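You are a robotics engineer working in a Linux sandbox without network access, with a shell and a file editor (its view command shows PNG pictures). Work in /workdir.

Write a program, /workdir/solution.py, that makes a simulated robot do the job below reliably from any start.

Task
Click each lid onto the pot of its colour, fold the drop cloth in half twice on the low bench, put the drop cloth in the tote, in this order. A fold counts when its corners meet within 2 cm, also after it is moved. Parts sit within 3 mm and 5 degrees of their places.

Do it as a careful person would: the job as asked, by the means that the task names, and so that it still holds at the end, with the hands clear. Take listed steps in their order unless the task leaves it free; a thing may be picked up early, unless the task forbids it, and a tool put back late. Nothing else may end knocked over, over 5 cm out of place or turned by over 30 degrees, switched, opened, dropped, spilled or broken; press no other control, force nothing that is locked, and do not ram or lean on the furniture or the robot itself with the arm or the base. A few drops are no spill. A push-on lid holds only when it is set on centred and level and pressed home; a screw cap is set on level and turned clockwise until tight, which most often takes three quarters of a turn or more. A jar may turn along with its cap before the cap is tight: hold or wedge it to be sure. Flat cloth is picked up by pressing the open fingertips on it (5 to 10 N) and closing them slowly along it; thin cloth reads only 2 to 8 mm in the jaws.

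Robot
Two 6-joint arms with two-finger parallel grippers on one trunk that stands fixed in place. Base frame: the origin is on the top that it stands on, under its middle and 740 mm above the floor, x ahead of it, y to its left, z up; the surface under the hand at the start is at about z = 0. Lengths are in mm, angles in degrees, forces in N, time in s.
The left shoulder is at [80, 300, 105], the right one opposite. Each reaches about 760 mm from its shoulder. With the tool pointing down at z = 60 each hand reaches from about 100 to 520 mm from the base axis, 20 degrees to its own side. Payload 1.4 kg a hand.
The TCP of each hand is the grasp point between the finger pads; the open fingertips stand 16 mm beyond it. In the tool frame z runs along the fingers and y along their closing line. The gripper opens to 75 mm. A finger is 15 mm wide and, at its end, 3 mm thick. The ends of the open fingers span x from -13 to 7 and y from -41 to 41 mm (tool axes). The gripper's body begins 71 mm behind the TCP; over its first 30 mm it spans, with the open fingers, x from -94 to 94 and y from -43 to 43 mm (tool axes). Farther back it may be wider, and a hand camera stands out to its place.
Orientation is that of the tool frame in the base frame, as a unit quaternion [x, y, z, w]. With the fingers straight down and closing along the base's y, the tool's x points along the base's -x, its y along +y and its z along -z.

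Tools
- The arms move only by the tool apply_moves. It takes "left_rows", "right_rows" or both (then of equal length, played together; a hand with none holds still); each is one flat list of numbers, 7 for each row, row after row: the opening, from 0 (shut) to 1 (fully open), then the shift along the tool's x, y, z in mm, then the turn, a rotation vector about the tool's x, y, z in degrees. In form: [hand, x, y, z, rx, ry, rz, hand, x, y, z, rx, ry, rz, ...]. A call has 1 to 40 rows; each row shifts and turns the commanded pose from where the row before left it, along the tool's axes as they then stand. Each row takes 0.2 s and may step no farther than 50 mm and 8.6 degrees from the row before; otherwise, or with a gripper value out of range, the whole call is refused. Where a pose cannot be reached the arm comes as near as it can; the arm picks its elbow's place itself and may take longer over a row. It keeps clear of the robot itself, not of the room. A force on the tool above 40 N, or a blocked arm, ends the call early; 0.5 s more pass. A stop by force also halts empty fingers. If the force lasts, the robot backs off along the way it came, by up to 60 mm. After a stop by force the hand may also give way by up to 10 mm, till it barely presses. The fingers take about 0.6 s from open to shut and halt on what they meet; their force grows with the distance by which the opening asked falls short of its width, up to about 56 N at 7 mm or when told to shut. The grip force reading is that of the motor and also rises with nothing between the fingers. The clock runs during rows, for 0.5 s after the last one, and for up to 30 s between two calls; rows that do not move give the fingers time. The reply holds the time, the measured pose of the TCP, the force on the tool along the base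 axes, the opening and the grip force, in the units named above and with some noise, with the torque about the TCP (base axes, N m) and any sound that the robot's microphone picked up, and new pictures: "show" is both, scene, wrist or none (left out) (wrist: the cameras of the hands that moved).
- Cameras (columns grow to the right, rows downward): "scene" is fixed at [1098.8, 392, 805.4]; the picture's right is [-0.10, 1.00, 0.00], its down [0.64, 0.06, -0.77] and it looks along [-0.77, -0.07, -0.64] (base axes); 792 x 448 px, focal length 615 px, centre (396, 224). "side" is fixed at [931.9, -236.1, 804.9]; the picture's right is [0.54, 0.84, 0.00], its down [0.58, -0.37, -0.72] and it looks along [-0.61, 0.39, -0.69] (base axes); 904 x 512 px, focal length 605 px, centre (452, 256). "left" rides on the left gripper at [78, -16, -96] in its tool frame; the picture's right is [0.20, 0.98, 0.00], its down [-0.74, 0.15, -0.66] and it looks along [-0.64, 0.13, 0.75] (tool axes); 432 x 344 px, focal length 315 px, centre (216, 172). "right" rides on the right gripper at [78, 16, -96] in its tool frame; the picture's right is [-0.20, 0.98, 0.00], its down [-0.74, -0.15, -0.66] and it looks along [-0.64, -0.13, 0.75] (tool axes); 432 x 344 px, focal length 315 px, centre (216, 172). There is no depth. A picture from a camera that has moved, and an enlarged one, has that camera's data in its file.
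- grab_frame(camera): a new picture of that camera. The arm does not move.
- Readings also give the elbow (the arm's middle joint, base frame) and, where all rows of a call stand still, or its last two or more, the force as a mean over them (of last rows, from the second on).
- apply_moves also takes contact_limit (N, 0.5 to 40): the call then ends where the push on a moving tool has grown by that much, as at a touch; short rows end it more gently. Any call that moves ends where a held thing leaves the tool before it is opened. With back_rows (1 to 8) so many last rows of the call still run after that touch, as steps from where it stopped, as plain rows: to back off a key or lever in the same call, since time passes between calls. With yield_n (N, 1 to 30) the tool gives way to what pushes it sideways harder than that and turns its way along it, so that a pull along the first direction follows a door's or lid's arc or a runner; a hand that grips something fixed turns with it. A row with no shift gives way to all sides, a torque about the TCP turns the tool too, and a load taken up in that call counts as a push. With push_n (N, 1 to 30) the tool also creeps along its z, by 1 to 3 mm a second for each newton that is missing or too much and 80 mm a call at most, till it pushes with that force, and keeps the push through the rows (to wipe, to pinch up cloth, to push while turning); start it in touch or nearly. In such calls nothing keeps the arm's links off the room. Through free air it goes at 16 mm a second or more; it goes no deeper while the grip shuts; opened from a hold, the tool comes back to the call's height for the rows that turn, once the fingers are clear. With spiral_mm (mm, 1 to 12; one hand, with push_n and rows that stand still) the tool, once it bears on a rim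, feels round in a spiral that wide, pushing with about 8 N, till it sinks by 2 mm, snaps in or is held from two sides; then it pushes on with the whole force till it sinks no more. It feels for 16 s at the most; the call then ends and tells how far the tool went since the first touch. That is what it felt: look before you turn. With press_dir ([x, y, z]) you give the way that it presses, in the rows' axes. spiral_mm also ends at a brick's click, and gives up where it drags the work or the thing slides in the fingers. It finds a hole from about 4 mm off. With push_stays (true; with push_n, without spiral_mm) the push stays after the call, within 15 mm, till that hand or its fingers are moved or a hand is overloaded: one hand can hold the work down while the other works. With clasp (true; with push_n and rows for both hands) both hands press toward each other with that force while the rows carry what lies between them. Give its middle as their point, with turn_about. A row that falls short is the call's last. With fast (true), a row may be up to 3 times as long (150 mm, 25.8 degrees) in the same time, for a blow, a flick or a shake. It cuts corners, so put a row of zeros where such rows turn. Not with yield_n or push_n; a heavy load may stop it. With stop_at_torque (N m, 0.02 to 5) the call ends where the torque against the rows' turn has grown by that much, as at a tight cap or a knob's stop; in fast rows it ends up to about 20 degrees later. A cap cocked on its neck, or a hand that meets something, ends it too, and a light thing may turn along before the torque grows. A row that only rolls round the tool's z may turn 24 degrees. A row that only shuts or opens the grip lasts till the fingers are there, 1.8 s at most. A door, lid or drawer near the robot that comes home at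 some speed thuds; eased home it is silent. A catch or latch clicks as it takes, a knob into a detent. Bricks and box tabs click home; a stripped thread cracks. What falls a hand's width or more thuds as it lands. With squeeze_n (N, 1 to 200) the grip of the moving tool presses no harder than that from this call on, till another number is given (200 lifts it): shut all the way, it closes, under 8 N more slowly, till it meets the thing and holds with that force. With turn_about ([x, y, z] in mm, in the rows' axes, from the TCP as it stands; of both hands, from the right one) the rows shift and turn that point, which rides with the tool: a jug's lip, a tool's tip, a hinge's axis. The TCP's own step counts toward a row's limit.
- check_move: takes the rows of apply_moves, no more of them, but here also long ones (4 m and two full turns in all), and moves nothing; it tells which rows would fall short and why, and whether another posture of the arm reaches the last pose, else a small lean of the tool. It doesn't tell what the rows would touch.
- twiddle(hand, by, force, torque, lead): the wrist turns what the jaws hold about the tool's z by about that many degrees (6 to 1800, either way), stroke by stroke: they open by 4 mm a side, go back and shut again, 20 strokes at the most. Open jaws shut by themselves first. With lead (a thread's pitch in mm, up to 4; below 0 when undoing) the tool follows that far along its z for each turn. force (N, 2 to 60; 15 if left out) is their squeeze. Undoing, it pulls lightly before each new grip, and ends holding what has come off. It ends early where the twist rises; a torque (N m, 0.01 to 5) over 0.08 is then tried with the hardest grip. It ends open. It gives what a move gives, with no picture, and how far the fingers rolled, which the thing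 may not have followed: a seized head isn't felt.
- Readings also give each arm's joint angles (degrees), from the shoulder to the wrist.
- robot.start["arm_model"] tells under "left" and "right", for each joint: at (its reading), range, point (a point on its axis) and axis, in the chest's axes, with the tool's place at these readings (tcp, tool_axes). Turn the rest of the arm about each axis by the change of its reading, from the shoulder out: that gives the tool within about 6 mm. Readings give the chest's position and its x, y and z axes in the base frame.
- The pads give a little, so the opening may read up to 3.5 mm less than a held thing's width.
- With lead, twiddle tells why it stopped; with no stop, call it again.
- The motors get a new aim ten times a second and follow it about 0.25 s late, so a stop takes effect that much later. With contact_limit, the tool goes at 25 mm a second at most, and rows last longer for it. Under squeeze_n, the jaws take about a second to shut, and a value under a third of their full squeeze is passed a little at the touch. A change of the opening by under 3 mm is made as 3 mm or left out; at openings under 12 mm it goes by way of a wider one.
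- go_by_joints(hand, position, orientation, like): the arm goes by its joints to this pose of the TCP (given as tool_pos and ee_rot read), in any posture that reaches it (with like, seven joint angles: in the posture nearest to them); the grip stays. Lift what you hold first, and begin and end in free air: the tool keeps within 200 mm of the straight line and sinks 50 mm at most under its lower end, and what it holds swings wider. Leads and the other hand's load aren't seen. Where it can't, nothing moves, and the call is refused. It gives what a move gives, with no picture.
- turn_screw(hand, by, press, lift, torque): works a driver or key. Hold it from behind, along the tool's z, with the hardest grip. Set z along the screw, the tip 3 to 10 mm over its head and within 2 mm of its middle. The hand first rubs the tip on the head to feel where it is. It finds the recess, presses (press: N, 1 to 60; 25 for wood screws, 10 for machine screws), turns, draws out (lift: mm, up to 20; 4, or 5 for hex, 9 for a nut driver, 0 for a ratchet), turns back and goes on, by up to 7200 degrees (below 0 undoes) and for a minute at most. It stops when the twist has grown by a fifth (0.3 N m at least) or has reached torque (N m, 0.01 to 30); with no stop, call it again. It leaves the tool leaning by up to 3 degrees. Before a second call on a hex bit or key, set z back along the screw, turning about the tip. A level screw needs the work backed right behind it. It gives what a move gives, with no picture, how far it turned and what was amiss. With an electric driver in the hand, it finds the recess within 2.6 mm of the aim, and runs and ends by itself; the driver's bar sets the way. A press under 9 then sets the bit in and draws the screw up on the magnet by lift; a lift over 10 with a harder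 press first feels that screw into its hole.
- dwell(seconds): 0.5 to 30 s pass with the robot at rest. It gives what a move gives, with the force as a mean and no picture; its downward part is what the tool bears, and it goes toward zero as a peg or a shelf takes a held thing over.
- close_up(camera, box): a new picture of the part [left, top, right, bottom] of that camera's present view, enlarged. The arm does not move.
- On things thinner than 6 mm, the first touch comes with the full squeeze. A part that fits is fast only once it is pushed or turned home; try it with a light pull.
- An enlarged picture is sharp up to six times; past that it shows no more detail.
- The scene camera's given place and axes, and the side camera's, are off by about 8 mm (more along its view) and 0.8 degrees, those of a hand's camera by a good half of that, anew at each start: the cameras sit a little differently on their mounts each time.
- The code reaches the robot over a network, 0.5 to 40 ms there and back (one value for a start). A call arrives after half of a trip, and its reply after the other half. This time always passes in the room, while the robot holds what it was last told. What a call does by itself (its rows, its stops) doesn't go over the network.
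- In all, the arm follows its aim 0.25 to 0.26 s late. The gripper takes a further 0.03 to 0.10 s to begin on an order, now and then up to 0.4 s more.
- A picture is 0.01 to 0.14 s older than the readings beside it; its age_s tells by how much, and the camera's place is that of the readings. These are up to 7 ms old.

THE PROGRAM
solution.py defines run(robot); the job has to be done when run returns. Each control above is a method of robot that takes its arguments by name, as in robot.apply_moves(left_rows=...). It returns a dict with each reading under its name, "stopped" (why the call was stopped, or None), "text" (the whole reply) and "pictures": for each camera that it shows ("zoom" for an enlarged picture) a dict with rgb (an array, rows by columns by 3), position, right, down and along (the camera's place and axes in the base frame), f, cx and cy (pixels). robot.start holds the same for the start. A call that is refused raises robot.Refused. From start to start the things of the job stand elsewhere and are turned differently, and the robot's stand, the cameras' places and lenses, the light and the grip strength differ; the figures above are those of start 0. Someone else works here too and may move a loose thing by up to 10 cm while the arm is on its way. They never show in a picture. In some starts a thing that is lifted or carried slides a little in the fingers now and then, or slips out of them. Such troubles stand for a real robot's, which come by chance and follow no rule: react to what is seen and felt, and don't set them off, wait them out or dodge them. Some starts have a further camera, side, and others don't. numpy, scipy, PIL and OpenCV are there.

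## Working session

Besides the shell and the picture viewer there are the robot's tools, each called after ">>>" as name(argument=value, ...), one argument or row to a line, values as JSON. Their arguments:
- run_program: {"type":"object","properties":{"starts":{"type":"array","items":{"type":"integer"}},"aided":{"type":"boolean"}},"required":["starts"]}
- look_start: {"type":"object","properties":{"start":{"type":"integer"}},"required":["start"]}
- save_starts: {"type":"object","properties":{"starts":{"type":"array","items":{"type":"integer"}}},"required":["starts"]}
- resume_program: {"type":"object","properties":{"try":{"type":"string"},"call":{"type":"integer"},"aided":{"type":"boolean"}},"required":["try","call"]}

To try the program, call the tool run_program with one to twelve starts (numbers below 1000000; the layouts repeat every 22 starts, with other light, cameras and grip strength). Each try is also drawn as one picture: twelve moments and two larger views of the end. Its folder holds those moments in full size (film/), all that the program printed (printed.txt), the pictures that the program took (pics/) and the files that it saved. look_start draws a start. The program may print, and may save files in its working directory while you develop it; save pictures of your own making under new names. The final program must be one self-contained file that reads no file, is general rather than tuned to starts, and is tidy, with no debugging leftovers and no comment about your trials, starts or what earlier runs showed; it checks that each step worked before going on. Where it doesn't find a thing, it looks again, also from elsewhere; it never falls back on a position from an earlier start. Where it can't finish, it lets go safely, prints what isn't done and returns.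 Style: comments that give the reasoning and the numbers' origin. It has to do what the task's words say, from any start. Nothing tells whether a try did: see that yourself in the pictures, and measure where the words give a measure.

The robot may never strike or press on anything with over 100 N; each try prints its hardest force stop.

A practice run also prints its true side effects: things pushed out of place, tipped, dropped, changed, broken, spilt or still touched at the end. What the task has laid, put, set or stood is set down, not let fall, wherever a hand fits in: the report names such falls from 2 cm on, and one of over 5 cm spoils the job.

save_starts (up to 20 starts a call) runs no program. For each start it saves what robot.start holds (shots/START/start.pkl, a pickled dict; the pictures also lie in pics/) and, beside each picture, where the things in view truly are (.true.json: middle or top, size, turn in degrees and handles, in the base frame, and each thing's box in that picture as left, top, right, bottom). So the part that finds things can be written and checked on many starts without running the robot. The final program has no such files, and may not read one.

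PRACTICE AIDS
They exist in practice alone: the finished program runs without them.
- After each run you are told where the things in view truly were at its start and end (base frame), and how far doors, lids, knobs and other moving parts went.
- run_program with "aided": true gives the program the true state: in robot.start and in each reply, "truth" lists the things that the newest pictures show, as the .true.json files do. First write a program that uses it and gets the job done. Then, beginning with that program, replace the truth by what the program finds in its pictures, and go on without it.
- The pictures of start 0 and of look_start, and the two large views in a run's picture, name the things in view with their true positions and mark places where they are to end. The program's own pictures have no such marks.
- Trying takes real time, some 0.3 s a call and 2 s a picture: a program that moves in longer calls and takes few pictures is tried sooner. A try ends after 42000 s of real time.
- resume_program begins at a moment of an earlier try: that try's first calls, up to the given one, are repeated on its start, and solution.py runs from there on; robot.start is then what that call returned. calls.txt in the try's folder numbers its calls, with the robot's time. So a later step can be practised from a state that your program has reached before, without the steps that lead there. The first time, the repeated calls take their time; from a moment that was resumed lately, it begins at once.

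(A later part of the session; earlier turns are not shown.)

```bash
cd /workdir; for s in 20 8; do echo "=== $s"; grep -nE "TROUBLE|^.{0,12}##|laid|landed|behind|saved|strain|: fit |frame" runs/079_start$s/notes.txt | grep -v "carry" | sed -E "s/^[0-9]+://; s/sides \[[^]]*\]//; s/, /,/g" | cut -c1-200; done
```

```text
=== 20
284: frame [260.  -19.5   0. ] 30.00 cost 8.68
322: ## end t=558 [[325,-57,1],[375,-133,1],[321,-249,23],[491,-177,1]]  [('r',2,25,2.2,'r')]
322: frame [250.  -49.5   0. ] -60.00 cost 2.45
342: ## tail 428 t=600 [[212,30,3],[334,-76,3],[351,-255,305],[353,-266,76]]  [('l',0,49,2.6,'r'),('r',2,26,2.2,'r')]
352: ## span 495 t=622 [[369,78,487],[352,-15,322],[354,-389,534],[371,-304,347]]  [('l',0,53,2.2,'r'),('r',2,29,2.6,'r')]
352: frame [ 370.  -109.5    0. ] 20.00 cost 2.46
355: ## hang t=627 [[174,105,264],[248,-63,82],[340,-366,365],[358,-320,143]]  [('l',0,57,2.2,'r'),('r',2,27,2.6,'r')]
359: ## flaps t=633 [[384,173,107],[322,-56,1],[613,-277,74],[499,-268,1]]  [('l',0,46,2.2,'r'),('r',2,24,2.6,'r')]
372: landed [-33.9  77.9   1. ] True
379: ## span 256 t=672 [[377,18,488],[377,-210,530],[304,-116,77],[423,31,137]]  [('l',0,52,2.2,'r'),('r',1,14,0.7,'F')]
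379: frame [ 450.  -209.5    0. ] 30.00 cost 5.25
382: ## hang t=677 [[238,-28,478],[345,-253,537],[296,-206,72],[291,-45,126]]  [('l',0,57,2.2,'r'),('r',1,14,0.7,'F')]
386: ## flaps t=684 [[547,171,105],[629,-100,50],[337,-115,1],[449,34,1]]  [('l',0,42,2.2,'r'),('r',1,13,0.7,'F')]
403: TROUBLE no corner of the cloth lies flat
405: ## trouble t=709 [[547,172,102],[629,-99,3],[337,-115,1],[449,34,1]]  [('l',0,42,2.2,'r')]
412: frame [260.  -19.5   0. ] 30.00 cost 8.68
434: ## end t=752 [[539,68,2],[627,-99,5],[338,-108,17],[449,33,1]]  [('r',2,21,2.2,'N')]
434: frame [250.  -49.5   0. ] -60.00 cost 2.85
453: ## tail 366 t=791 [[312,-68,16],[354,-124,17],[343,-262,354],[350,-262,82]]  [('l',0,23,2.6,'N'),('r',2,26,1.9,'N')]
467: ## span 525 t=821 [[359,52,527],[376,-109,297],[366,-434,519],[335,-176,506]]  [('l',0,30,2.2,'N'),('r',2,25,1.9,'N')]
467: frame [ 330.  -249.5    0. ] 10.00 cost 2.65
470: ## hang t=827 [[182,-32,300],[212,-274,66],[258,-526,366],[198,-290,289]]  [('l',0,28,2.2,'N'),('r',2,25,1.9,'N')]
474: ## flaps t=832 [[404,-10,128],[305,-247,1],[555,-487,112],[463,-251,65]]  [('l',0,24,2.2,'N'),('r',2,23,1.9,'N')]
491: TROUBLE no corner of the cloth lies flat
493: ## trouble t=859 [[405,-10,127],[300,-236,1],[527,-497,30],[476,-234,46]]  [('l',0,24,2.2,'N')]
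493: frame [260.  -19.5   0. ] 30.00 cost 8.68
493: frame [330.  -29.5   0. ] 45.00 cost 3.09
513: ## tail 450 t=903 [[472,147,353],[562,142,79],[348,-115,1],[507,55,1]]  [('l',0,26,2.2,'N'),('r',2,20,3.3,'r')]
525: ## span 543 t=930 [[356,73,528],[456,-142,395],[370,-442,523],[392,-318,307]]  [('l',0,30,2.2,'N'),('r',2,19,3.0,'r')]
525: frame [ 350.  -209.5    0. ] 10.00 cost 2.88
528: ## hang t=935 [[201,-2,306],[346,-232,180],[288,-511,358],[267,-440,118]]  [('l',0,27,2.2,'N'),('r',2,22,3.0,'r')]
532: ## flaps t=941 [[425,24,131],[576,-204,13],[580,-467,95],[387,-395,10]]  [('l',0,23,2.2,'N'),('r',2,20,3.0,'r')]
557: landed [   1.3 -175.8    1. ] False
568: ## span 440 t=1008 [[350,50,515],[412,-26,267],[415,-381,211],[345,-363,530]]  [('l',0,30,1.9,'N'),('r',3,24,1.5,'N')]
568: frame [330.  -89.5   0. ] 20.00 cost 4.25
571: ## hang t=1013 [[188,2,374],[302,-149,133],[324,-479,216],[316,-373,521]]  [('l',0,30,1.9,'N'),('r',3,25,1.5,'N')]
575: ## flaps t=1020 [[388,66,203],[387,-82,13],[549,-374,4],[613,-278,58]]  [('l',0,23,1.9,'N'),('r',3,23,1.5,'N')]
595: TROUBLE no corner of the cloth lies flat
597: ## trouble t=1052 [[390,65,204],[388,-82,11],[545,-373,6],[590,-273,15]]  [('l',0,22,1.9,'N')]
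597: frame [260.  -19.5   0. ] 30.00 cost 8.68
597: frame [330.  -29.5   0. ] 45.00 cost 3.09
618: ## tail 426 t=1098 [[473,146,346],[538,57,58],[382,-102,1],[460,67,1]]  [('l',0,24,1.9,'N'),('r',2,17,2.6,'r')]
632: ## span 580 t=1128 [[356,63,530],[429,-192,450],[384,-487,500],[439,-312,291]]  [('l',0,29,1.9,'N'),('r',2,17,2.2,'r')]
632: frame [ 310.  -209.5    0. ] 0.00 cost 3.05
635: ## hang t=1134 [[197,14,307],[273,-284,255],[197,-532,367],[231,-431,116]]  [('l',0,26,1.9,'N'),('r',2,21,2.2,'r')]
639: ## flaps t=1140 [[421,1,133],[547,-258,7],[488,-546,101],[322,-402,1]]  [('l',0,21,1.9,'N'),('r',2,19,2.2,'r')]
664: landed [  -0.  -175.7    1. ] False
675: ## span 444 t=1204 [[363,42,522],[476,-1,255],[364,-421,236],[372,-366,502]]  [('l',0,28,1.9,'N'),('r',3,15,2.2,'N')]
675: frame [ 330.  -169.5    0. ] 20.00 cost 4.25
678: ## hang t=1209 [[187,-78,371],[295,-187,114],[273,-515,260],[331,-466,516]]  [('l',0,29,1.9,'N'),('r',3,15,2.2,'N')]
682: ## flaps t=1216 [[393,-12,208],[376,-148,1],[550,-470,65],[623,-359,49]]  [('l',0,22,1.9,'N'),('r',3,15,2.2,'N')]
699: TROUBLE no corner of the cloth lies flat
701: ## trouble t=1244 [[394,-13,207],[373,-143,1],[552,-461,66],[610,-355,2]]  [('l',0,22,1.9,'N')]
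707: frame [260.  -19.5   0. ] 30.00 cost 8.68
741: ## end t=1309 [[344,-21,3],[372,-141,1],[552,-460,66],[610,-354,2]]  [('r',0,27,2.6,'r')]
741: frame [250.  -49.5   0. ] -60.00 cost 2.45
760: ## tail 355 t=1349 [[341,-257,279],[352,-201,99],[274,-18,22],[285,-183,2]]  [('l',2,34,2.2,'N'),('r',0,28,2.6,'r')]
773: ## span 483 t=1380 [[363,-415,517],[353,-320,372],[358,57,514],[412,-126,298]]  [('l',2,42,2.2,'N'),('r',0,27,2.6,'r')]
773: frame [ 370.  -129.5    0. ] 20.00 cost 2.45
776: ## hang t=1385 [[325,-382,341],[353,-334,155],[175,81,289],[251,-166,58]]  [('l',2,38,2.2,'N'),('r',0,29,2.6,'r')]
780: ## flaps t=1391 [[592,-293,50],[502,-276,18],[395,139,121],[313,-140,4]]  [('l',2,33,2.2,'N'),('r',0,26,2.6,'r')]
793: landed [-54.9  11.2   1. ] True
802: ## span 289 t=1436 [[254,-260,118],[242,-28,159],[346,18,510],[359,-249,533]]  [('l',2,41,2.2,'N'),('r',3,22,2.2,'F')]
802: frame [ 450.  -189.5    0. ] 30.00 cost 5.25
805: ## hang t=1440 [[321,-258,105],[170,12,142],[204,30,517],[335,-247,535]]  [('l',2,45,2.2,'N'),('r',3,23,2.2,'F')]
809: ## flaps t=1447 [[411,-212,5],[326,126,18],[534,200,128],[625,-94,55]]  [('l',2,32,2.2,'N'),('r',3,22,2.2,'F')]
822: landed [-41.6   2.2   1. ] True
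837: ## span 549 t=1501 [[385,-470,500],[499,-296,310],[358,47,507],[495,-135,348]]  [('l',2,41,2.2,'N'),('r',0,15,2.2,'F')]
837: frame [410.   50.5   0. ] -10.00 cost 5.05
840: ## hang t=1507 [[248,-172,250],[303,78,80],[313,306,420],[409,201,178]]  [('l',2,38,2.2,'N'),('r',0,18,2.2,'F')]
844: ## flaps t=1513 [[479,-207,69],[393,33,14],[610,265,123],[494,151,67]]  [('l',2,26,2.2,'N'),('r',0,15,2.2,'F')]
861: TROUBLE no corner of the cloth lies flat
863: ## trouble t=1538 [[480,-209,68],[392,32,14],[655,285,24],[494,151,66]]  [('r',0,15,2.2,'F')]
863: frame [260.  -19.5   0. ] 30.00 cost 8.68
863: frame [250.  -49.5   0. ] -60.00 cost 2.85
883: ## tail 403 t=1581 [[351,-252,341],[405,-304,72],[306,-25,21],[275,-138,1]]  [('l',2,28,3.0,'r'),('r',0,18,2.2,'F')]
896: ## span 522 t=1608 [[377,-424,527],[343,-251,314],[357,64,520],[357,-81,292]]  [('l',2,36,3.0,'r'),('r',0,14,2.2,'F')]
896: frame [430.   50.5   0. ] 0.00 cost 3.47
899: ## hang t=1614 [[308,-199,245],[313,56,95],[292,263,407],[311,217,133]]  [('l',2,33,3.0,'r'),('r',0,17,2.2,'F')]
903: ## flaps t=1620 [[538,-195,62],[420,43,16],[611,267,117],[456,139,20]]  [('l',2,24,3.0,'r'),('r',0,16,2.2,'F')]
923: TROUBLE no corner of the cloth lies flat
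925: ## trouble t=1649 [[540,-197,61],[418,42,16],[672,309,1],[473,136,4]]  [('r',0,15,2.2,'F')]
925: frame [260.  -19.5   0. ] 30.00 cost 8.68
925: frame [250.  -49.5   0. ] -60.00 cost 2.85
946: ## tail 373 t=1695 [[352,-251,343],[311,-255,69],[303,-59,11],[259,-142,7]]  [('l',2,24,3.7,'r'),('r',0,17,2.2,'F')]
957: ## span 415 t=1716 [[248,-313,546],[343,-267,297],[250,65,532],[223,35,534]]  [('l',2,31,3.3,'r'),('r',0,16,2.2,'F')]
957: frame [350.   30.5   0. ] 20.00 cost 2.25
960: ## hang t=1723 [[332,-268,195],[344,-127,3],[208,100,318],[204,55,304]]  [('l',2,30,3.3,'r'),('r',0,17,2.2,'F')]
964: ## flaps t=1728 [[547,-194,50],[435,-95,3],[472,182,117],[460,130,94]]  [('l',2,21,3.3,'r'),('r',0,16,2.2,'F')]
981: TROUBLE no corner of the cloth lies flat
983: ## trouble t=1755 [[549,-192,50],[435,-95,2],[474,150,75],[479,72,18]]  [('r',0,15,2.2,'F')]
=== 8
186: frame [250.  -48.3   0. ] 20.00 cost 27.31
222: ## end t=315 [[333,-51,1],[374,-166,1],[331,-245,4],[453,-175,1]]  [('r',2,18,1.8,'N')]
222: frame [250.  -48.3   0. ] -60.00 cost 2.87
224: TROUBLE the cloth was not carried through: stopped in row 4 (right hand): the held thing left the tool; the commanded pose is now the measured one
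226: ## trouble t=318 [[333,-51,1],[374,-166,1],[318,-232,4],[453,-175,1]]  [('r',2,98,0.0,'N')]
229: frame [250.  -48.3   0. ] 20.00 cost 27.31
271: ## end t=383 [[333,-51,1],[374,-165,1],[321,-223,26],[444,-172,1]]  [('r',2,48,5.8,'r')]
271: frame [250.  -48.3   0. ] -60.00 cost 1.67
291: ## tail 335 t=426 [[251,25,25],[242,-13,26],[325,-239,200],[438,-291,2]]  [('l',0,27,3.4,'N'),('r',2,48,3.3,'r')]
305: ## span 500 t=454 [[361,38,553],[415,-149,304],[354,-412,515],[378,-385,351]]  [('l',0,18,3.3,'N'),('r',2,35,3.4,'r')]
305: frame [ 390.  -108.3    0. ] 10.00 cost 2.65
308: ## hang t=460 [[253,95,309],[279,-142,77],[304,-356,364],[312,-355,174]]  [('l',0,15,3.3,'N'),('r',2,29,3.4,'r')]
312: ## flaps t=465 [[482,121,127],[354,-125,1],[603,-313,58],[524,-296,2]]  [('l',0,27,3.3,'N'),('r',2,28,3.4,'r')]
326: landed [-51.4   0.6   1. ] True
335: ## span 300 t=509 [[365,10,542],[387,-250,494],[360,-284,80],[379,50,104]]  [('l',0,21,3.3,'N'),('r',1,18,2.1,'F')]
335: frame [270.  -28.3   0. ] -40.00 cost 5.25
338: ## hang t=515 [[353,256,551],[191,35,518],[154,30,105],[388,283,102]]  [('l',0,21,3.3,'N'),('r',1,20,2.1,'F')]
342: ## flaps t=522 [[635,-28,142],[472,-211,59],[224,-57,1],[379,174,5]]  [('l',0,29,3.3,'N'),('r',1,16,1.9,'F')]
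355: landed [-18.9 -57.3   1. ] True
371: ## span 576 t=575 [[368,47,544],[510,-137,346],[367,-483,512],[475,-341,296]]  [('l',0,19,3.3,'N'),('r',2,23,2.2,'F')]
371: frame [430.  -28.3   0. ] 0.00 cost 12.83
374: ## hang t=580 [[321,235,462],[409,141,188],[308,-273,264],[337,-31,77]]  [('l',0,17,3.3,'N'),('r',2,21,2.2,'F')]
378: ## flaps t=586 [[629,225,126],[510,91,36],[541,-271,84],[406,-59,1]]  [('l',0,31,3.3,'N'),('r',2,20,2.2,'F')]
398: TROUBLE no corner of the cloth lies flat
400: ## trouble t=617 [[581,221,7],[509,93,39],[541,-272,83],[405,-59,1]]  [('r',2,21,2.2,'F')]
400: frame [250.  -48.3   0. ] 20.00 cost 27.31
400: frame [250.  -48.3   0. ] -60.00 cost 2.87
421: ## tail 449 t=664 [[269,5,4],[378,-192,4],[342,-253,348],[353,-287,57]]  [('l',0,19,3.6,'r'),('r',2,21,2.2,'F')]
431: ## span 531 t=688 [[380,71,510],[417,-56,306],[367,-410,514],[396,-270,278]]  [('l',0,29,3.4,'r'),('r',2,21,2.2,'F')]
431: frame [390.  -68.3   0. ] 10.00 cost 9.13
434: ## hang t=693 [[239,143,400],[305,74,163],[317,-330,260],[279,-115,71]]  [('l',0,27,3.4,'r'),('r',2,20,2.2,'F')]
438: ## flaps t=699 [[552,196,110],[438,39,20],[540,-289,78],[368,-120,1]]  [('l',0,15,3.4,'r'),('r',2,20,2.2,'F')]
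458: TROUBLE no corner of the cloth lies flat
460: ## trouble t=730 [[577,199,5],[445,30,22],[542,-288,77],[366,-122,1]]  [('r',2,19,2.2,'F')]
460: frame [250.  -48.3   0. ] 20.00 cost 27.31
460: frame [250.  -48.3   0. ] -60.00 cost 2.87
480: ## tail 450 t=776 [[298,27,1],[382,-189,7],[345,-253,349],[339,-267,58]]  [('l',0,4,3.1,'N'),('r',2,20,2.2,'F')]
492: ## span 566 t=802 [[384,59,534],[505,-103,315],[374,-446,516],[438,-289,293]]  [('l',0,12,3.0,'N'),('r',2,21,2.2,'F')]
492: frame [370.  -68.3   0. ] 20.00 cost 12.63
495: ## hang t=807 [[184,143,427],[239,54,143],[338,-329,262],[286,-103,92]]  [('l',0,14,3.0,'N'),('r',2,20,2.2,'F')]
499: ## flaps t=813 [[501,254,108],[359,52,9],[555,-251,84],[370,-106,1]]  [('l',0,5,3.0,'N'),('r',2,19,2.2,'F')]
519: TROUBLE no corner of the cloth lies flat
521: ## trouble t=845 [[515,234,5],[363,53,11],[557,-250,83],[369,-108,1]]  [('r',2,19,2.2,'F')]
528: frame [250.  -48.3   0. ] 20.00 cost 27.29
549: ## end t=895 [[515,233,5],[361,52,10],[584,-295,1],[367,-111,10]]  [('r',3,18,2.5,'N')]
549: frame [250.  -48.3   0. ] -60.00 cost 2.87
566: ## tail 394 t=936 [[273,-168,1],[289,-42,1],[289,-226,64],[351,-256,345]]  [('l',1,18,3.4,'r'),('r',3,17,2.5,'N')]
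578: ## span 505 t=962 [[370,33,469],[375,52,515],[490,-270,318],[358,-413,517]]  [('l',1,28,3.3,'r'),('r',3,18,2.5,'N')]
578: frame [ 330.  -268.3    0. ] 10.00 cost 2.65
581: ## hang t=967 [[201,-115,219],[181,-52,277],[292,-440,72],[259,-524,350]]  [('l',1,24,3.3,'r'),('r',3,19,2.4,'N')]
585: ## flaps t=973 [[409,-69,32],[402,-20,104],[308,-420,13],[551,-481,98]]  [('l',1,17,3.3,'r'),('r',3,16,2.4,'N')]
602: TROUBLE no corner of the cloth lies flat
604: ## trouble t=999 [[398,-51,34],[404,-20,104],[309,-417,14],[567,-421,77]]  [('l',1,17,3.3,'r')]
610: frame [250.  -48.3   0. ] 20.00 cost 27.27
644: ## end t=1061 [[380,-65,1],[416,-12,12],[300,-390,1],[548,-410,59]]  [('r',0,9,3.4,'N')]
644: frame [250.  -48.3   0. ] -60.00 cost 2.87
653: frame [250.  -48.3   0. ] -60.00 cost 2.07
675: ## tail 360 t=1134 [[355,-252,195],[306,-131,20],[228,45,12],[232,-32,1]]  [('l',2,18,3.1,'N'),('r',0,14,3.3,'N')]
688: ## span 500 t=1162 [[382,-406,519],[443,-313,314],[375,51,520],[396,-100,295]]  [('l',2,25,3.0,'N'),('r',0,13,3.3,'N')]
688: frame [ 350.  -228.3    0. ] 10.00 cost 2.65
691: ## hang t=1167 [[284,-483,343],[311,-431,109],[200,-10,288],[197,-236,68]]  [('l',2,20,3.0,'N'),('r',0,15,3.3,'N')]
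695: ## flaps t=1173 [[575,-437,94],[401,-384,15],[426,18,117],[308,-208,4]]  [('l',2,19,3.0,'N'),('r',0,12,3.3,'N')]
708: landed [-48.4  40.3   1. ] True
717: ## span 303 t=1220 [[279,-250,79],[272,30,149],[370,7,505],[371,-256,527]]  [('l',2,25,3.0,'N'),('r',3,15,1.6,'F')]
717: frame [ 350.  -128.3    0. ] -20.00 cost 5.25
720: ## hang t=1226 [[290,-61,66],[324,208,150],[337,183,523],[242,-95,533]]  [('l',2,24,2.9,'N'),('r',3,14,1.6,'F')]
724: ## flaps t=1233 [[308,-57,1],[489,171,19],[602,86,102],[605,-222,59]]  [('l',2,15,2.9,'N'),('r',3,12,1.6,'F')]
739: landed [-61.1  47.6   1. ] True
759: ## span 579 t=1298 [[367,-513,515],[429,-348,300],[373,17,523],[429,-150,353]]  [('l',2,24,2.9,'N'),('r',0,28,2.2,'F')]
759: frame [430.  -28.3   0. ] 0.00 cost 12.81
762: ## hang t=1303 [[305,-276,265],[320,-22,93],[309,243,430],[406,128,207]]  [('l',2,21,2.9,'N'),('r',0,23,2.2,'F')]
766: ## flaps t=1309 [[536,-280,86],[416,-44,13],[618,248,113],[505,84,46]]  [('l',2,15,2.9,'N'),('r',0,23,2.2,'F')]
786: TROUBLE no corner of the cloth lies flat
788: ## trouble t=1339 [[536,-282,84],[414,-47,13],[572,222,9],[504,74,64]]  [('r',0,23,2.2,'F')]
788: frame [250.  -48.3   0. ] 20.00 cost 27.27
788: frame [250.  -48.3   0. ] -60.00 cost 2.87
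806: ## tail 431 t=1382 [[343,-256,348],[415,-279,80],[239,-36,15],[348,-211,3]]  [('l',2,19,1.9,'r'),('r',0,24,1.9,'F')]
819: ## span 585 t=1410 [[357,-463,546],[466,-345,318],[374,77,528],[487,-129,311]]  [('l',2,21,1.6,'r'),('r',0,24,1.9,'F')]
819: frame [430.  -28.3   0. ] 0.00 cost 12.78
822: ## hang t=1415 [[307,-275,263],[331,-47,68],[308,250,438],[355,157,139]]  [('l',2,20,1.6,'r'),('r',0,22,1.9,'F')]
826: ## flaps t=1421 [[535,-270,80],[402,-77,12],[615,249,117],[457,75,36]]  [('l',2,19,1.6,'r'),('r',0,21,1.9,'F')]
846: TROUBLE no corner of the cloth lies flat
848: ## trouble t=1452 [[537,-271,79],[400,-78,11],[624,248,8],[457,77,54]]  [('r',0,21,1.9,'F')]
848: frame [250.  -48.3   0. ] 20.00 cost 27.27
848: frame [250.  -48.3   0. ] -60.00 cost 2.87
868: ## tail 450 t=1492 [[342,-253,347],[433,-279,75],[215,25,19],[365,-175,7]]  [('l',2,22,2.9,'r'),('r',0,24,1.9,'F')]
881: ## span 584 t=1520 [[376,-465,518],[439,-301,293],[361,73,515],[463,-88,326]]  [('l',2,28,2.9,'r'),('r',0,24,1.9,'F')]
881: frame [430.  -28.3   0. ] 0.00 cost 12.79
884: ## hang t=1525 [[307,-271,264],[320,-26,89],[305,247,433],[352,165,183]]  [('l',2,25,2.9,'r'),('r',0,23,1.9,'F')]
888: ## flaps t=1531 [[539,-271,82],[424,-50,9],[611,250,116],[520,81,19]]  [('l',2,24,2.9,'r'),('r',0,22,1.9,'F')]
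902: landed [-16.7 -25.9   1. ] True
912: ## span 323 t=1578 [[361,-278,503],[377,13,523],[369,-3,52],[399,-330,93]]  [('l',1,18,0.8,'F'),('r',0,23,1.9,'F')]
915: ## hang t=1582 [[255,-367,457],[174,-80,455],[208,-136,1],[339,-410,46]]  [('l',1,20,0.8,'F'),('r',0,24,1.9,'F')]
920: ## half t=1593 [[582,-269,208],[501,34,211],[227,-108,9],[402,-406,17]]  [('l',1,11,0.8,'F'),('r',0,19,1.9,'F')]
920: fit 14.39 6 [ 215.  -111.4    0. ] [ 6.5 14.   0. ] 27.67
920: laid [-54.5 -10.5] [47.3 44.4] sags [30. 30.]
920: TROUBLE the left arm cannot reach
922: ## trouble t=1593 [[582,-268,208],[502,34,211],[227,-108,9],[402,-406,17]]  [('l',1,12,0.8,'F'),('r',0,18,1.9,'F')]
925: frame [250.  -48.3   0. ] 20.00 cost 27.27
925: frame [ 270.  -128.3    0. ] 45.00 cost 3.31
945: ## tail 450 t=1646 [[367,50,17],[430,47,346],[326,-87,11],[259,-265,1]]  [('l',1,12,0.8,'F'),('r',3,12,1.9,'N')]
958: ## span 594 t=1676 [[500,-146,297],[367,67,531],[452,-349,299],[370,-481,537]]  [('l',1,17,0.8,'F'),('r',3,14,1.9,'N')]
958: frame [ 310.  -188.3    0. ] 0.00 cost 3.05
961: ## hang t=1681 [[218,-231,66],[205,28,304],[200,-420,114],[200,-534,371]]  [('l',1,10,0.8,'F'),('r',3,17,1.9,'N')]
965: ## flaps t=1687 [[286,-219,3],[432,19,129],[291,-394,8],[492,-539,107]]  [('l',1,12,0.8,'F'),('r',3,14,1.9,'N')]
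980: landed [-41.6 -18.2   1. ] True
991: ## span 323 t=1739 [[359,-283,513],[385,9,517],[434,-26,59],[362,-344,96]]  [('l',1,16,0.8,'F'),('r',0,21,2.7,'F')]
994: ## hang t=1744 [[250,-364,462],[173,-78,462],[271,-103,12],[254,-432,31]]  [('l',1,16,0.8,'F'),('r',0,23,2.9,'F')]
999: ## half t=1754 [[586,-264,220],[501,30,213],[303,-111,1],[394,-399,5]]  [('l',1,10,0.8,'F'),('r',0,19,2.7,'F')]
999: fit 19.04 2 [ 230.3 -113.5    0. ] [1.7 3.7 0. ] 29.00
999: laid [-40.8  10.8] [54.6 50.5] sags [30. 30.]
999: TROUBLE the left arm cannot reach
1001: ## trouble t=1754 [[586,-264,220],[501,30,213],[303,-111,1],[394,-399,5]]  [('l',1,10,0.8,'F'),('r',0,19,2.7,'F')]
```

```bash
cd /workdir; cat dev/kept.py; cat dev/zf.py; cat dev/devtools.py; sed -n '/^38[0-9]:/,/^40[4-5]:/p' runs/079_start20/notes.txt | cut -c1-420 | head -30
```

```text
import sys,glob,pickle,numpy as np,cv2
sys.path.insert(0,'/workdir/dev')
import lib
from cam import sheet
np.set_printoptions(precision=1,suppress=True,linewidth=170)
def shots(pat):
    out=[]
    for f in sorted(glob.glob('/workdir/runs/'+pat+'*/kept.pkl')):
        h=open(f,'rb')
        while True:
            try: d=pickle.load(h)
            except EOFError: break
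            s=lib.Shot.__new__(lib.Shot);s.__dict__.update(d);s.size=np.array(s.rgb.shape[1::-1])
            s.hidden=np.unpackbits(d['hidden'])[:s.size.prod()].reshape(s.rgb.shape[:2]);s.name=f.split('/')[-2].replace('_start','/')+':%d'%s.call
            out.append(s)
    return out
def label(im,t): cv2.putText(im,t,(3,12),0,.42,(255,0,255),1);return im
"""zf.py RUN regex cols [half px]: hand shots zoomed on the fingertips, true corners drawn"""
from kept import *
import re
cols=int(sys.argv[3]);half=float(sys.argv[4]) if len(sys.argv)>4 else 70;W=1680//cols
ims=[]
for s in shots(sys.argv[1]):
    t='%s %s'%(s.name,s.tag)
    if not s.hand or not re.search(sys.argv[2],t): continue
    c=np.array([216,110]);z=W/2/half
    im=cv2.warpAffine(s.rgb,np.array([[z,0,W/2-z*c[0]],[0,z,W/2-z*c[1]]]),(W,W),flags=cv2.INTER_CUBIC)
    if s.corners is not None:
      u=s.pixel(np.array(s.corners,float))
      for j in range(4):
        p=tuple(map(int,np.clip((u[j]-c)*z+W/2,-99,999)));cv2.circle(im,p,3,(255,0,0),1);cv2.putText(im,str(j),(p[0]+4,p[1]),0,.4,(255,0,0),1)
    ims.append(label(im,t[4:]))
print(len(ims));sheet(ims,cols,'/workdir/view/a.png')
import pickle, time, traceback, sys, os
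np.set_printoptions(precision=1, suppress=True, linewidth=170)
_take = Mover.take
def take(self, reply):
    _take(self, reply)
    extra = [l for l in reply['text'].split('\n') if not any(l.startswith(a) for a in ('clock', 'stops so far', 'left_', 'right_', 'chest', 'left joints', 'right joints', 'pics/', 'picture', 'Picture'))]
    if (extra or reply['stopped']) and not os.environ.get('QUIET'): note('   !', reply['clock'], reply['stopped'], [e[:150] for e in extra])
Mover.take = take
def slim(r):
    return dict(r, pictures={c: dict(p, rgb=int(p['rgb'].sum(dtype=np.int64))) for c, p in r.get('pictures', {}).items()})
class Recorder:
    def __init__(s, robot):
        s._r = robot; s.start = robot.start; s.Refused = robot.Refused; s.n = 0
        s._f = open('replies.pkl', 'wb'); pickle.dump(('start', {}, slim(robot.start)), s._f); s.truth = robot.start.get('truth')
    def __getattr__(s, name):
        def call(**k):
            r = getattr(s._r, name)(**k); s.n += 1; CALLS[0] = s.n
            pickle.dump((name, k, slim(r)), s._f); s._f.flush()
            if r.get('truth'): s.truth = r['truth']
            return r
        return call
def run(robot):
    main(robot if type(robot).__name__ == 'Replay' else Recorder(robot))
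LOG = []
def note(*a):
    line = ' '.join('%.2f' % x if isinstance(x, float) else str(x) for x in a)
    if os.environ.get('QUIET'): return
    if os.path.basename(os.getcwd()) == 'dev': print(line)
    else: open('notes.txt', 'a').write('%d: %s\n' % (CALLS[0], line))
CALLS = [0]
class _P(pickle.Pickler):
    def persistent_id(s, o):
        if isinstance(o, type) and globals().get(o.__name__) is o and o.__module__ == _P.__module__: return o.__name__
        if isinstance(o, Recorder): return 'robot'
def save(m, name='state', **more):
    m.__dict__.update(more); m.sightings = []
    for s in [*m.wide.values(), *m.mounts.values()]: s.__dict__.pop('scores', None); s.__dict__.pop('tints', None)
    _P(open(name + '.pkl', 'wb')).dump(m.__dict__); print('saved', name, 'after own call', CALLS[0])
def load(robot, run, kind, name='state'):
    import glob
    class U(pickle.Unpickler):
        def persistent_load(s, n): return robot if n == 'robot' else globals()[n]
    d = U(open(glob.glob('/workdir/runs/%s*/%s.pkl' % (run, name))[0], 'rb')).load()
    m = kind.__new__(kind); m.__dict__.update(d)
    for u in m.cameras.values(): u.expected = u.value.copy(); u.give = u.give * 0.05
    return m
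def cloth(m, text=''):
    t = [t for t in m.robot.truth if t['name'] == 'drop cloth']
    if not t: print(text, 'cloth not in view'); return None
    c = np.array(t[0]['own_corners']); print(text, 't=%.0f' % m.reply['clock'], c.astype(int).tolist(), 'sides', norm(c - np.roll(c, -1, 0)), 'open', t[0]['lies_open'], 'top', t[0]['top_z']); return c
def peek(m, text='', box=None):
    n = 'side' if 'side' in m.wide else 'scene'
    m.robot.grab_frame(camera=n); return cloth(m, text)
def keep(m, shot, tag=''):
    if os.path.basename(os.getcwd()) == 'dev' or not m.robot.truth: return
    t = [t for t in m.robot.truth if t['name'] == 'drop cloth']
    d = dict(rgb=shot.rgb, place=shot.place, axes=shot.axes, f=shot.f, centre=shot.centre, hidden=np.packbits(shot.hidden > 0), hand=isinstance(shot, HandShot), tag=tag, call=CALLS[0],
             corners=np.array(t[0]['own_corners']) if t else None, middle=t[0]['centre'] if t else None)
    pickle.dump(d, open('kept.pkl', 'ab'))
382: ## hang t=677 [[238, -28, 478], [345, -253, 537], [296, -206, 72], [291, -45, 126]] sides [256 469 169 356] [('l', 0, 57, 2.2, 'r'), ('r', 1, 14, 0.7, 'F')]
382: carry {'right': array([ 558.3, -147. ,  361. ]), 'left': array([437.3,  62.5, 361. ])} gap 135.71 clear [123, 99]
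383: carry {'right': array([640.5, -99.5,  50. ]), 'left': array([571.5, 140. , 105. ])} gap 98.30 clear [82, 48]
386: ## flaps t=684 [[547, 171, 105], [629, -100, 50], [337, -115, 1], [449, 34, 1]] sides [288 296 186 197] [('l', 0, 42, 2.2, 'r'), ('r', 1, 13, 0.7, 'F')]
387: carry {'right': array([642.1, -98.1, 110. ])} gap 92.67 clear [79]
391: corners right [ 428.3 -222.     0. ] [Corner([ 347.8 -114.8] in 54 angle 102 straight 0.00 hems [ 6.  -0.1])]
394: corners right [ 484.3 -108.8    0. ] []
397: corners right [ 505.  -304.7    0. ] []
400: corners right [ 347.1 -211.2    0. ] []
403: corners right [ 607.  -361.3    0. ] []
403: TROUBLE no corner of the cloth lies flat
405: ## trouble t=709 [[547, 172, 102], [629, -99, 3], [337, -115, 1], [449, 34, 1]] sides [299 292 186 197] [('l', 0, 42, 2.2, 'r')]
```

```bash
cd /workdir/dev; python3 ks.py 079_start8 'flaps F' 4 440
```

```text
24
```

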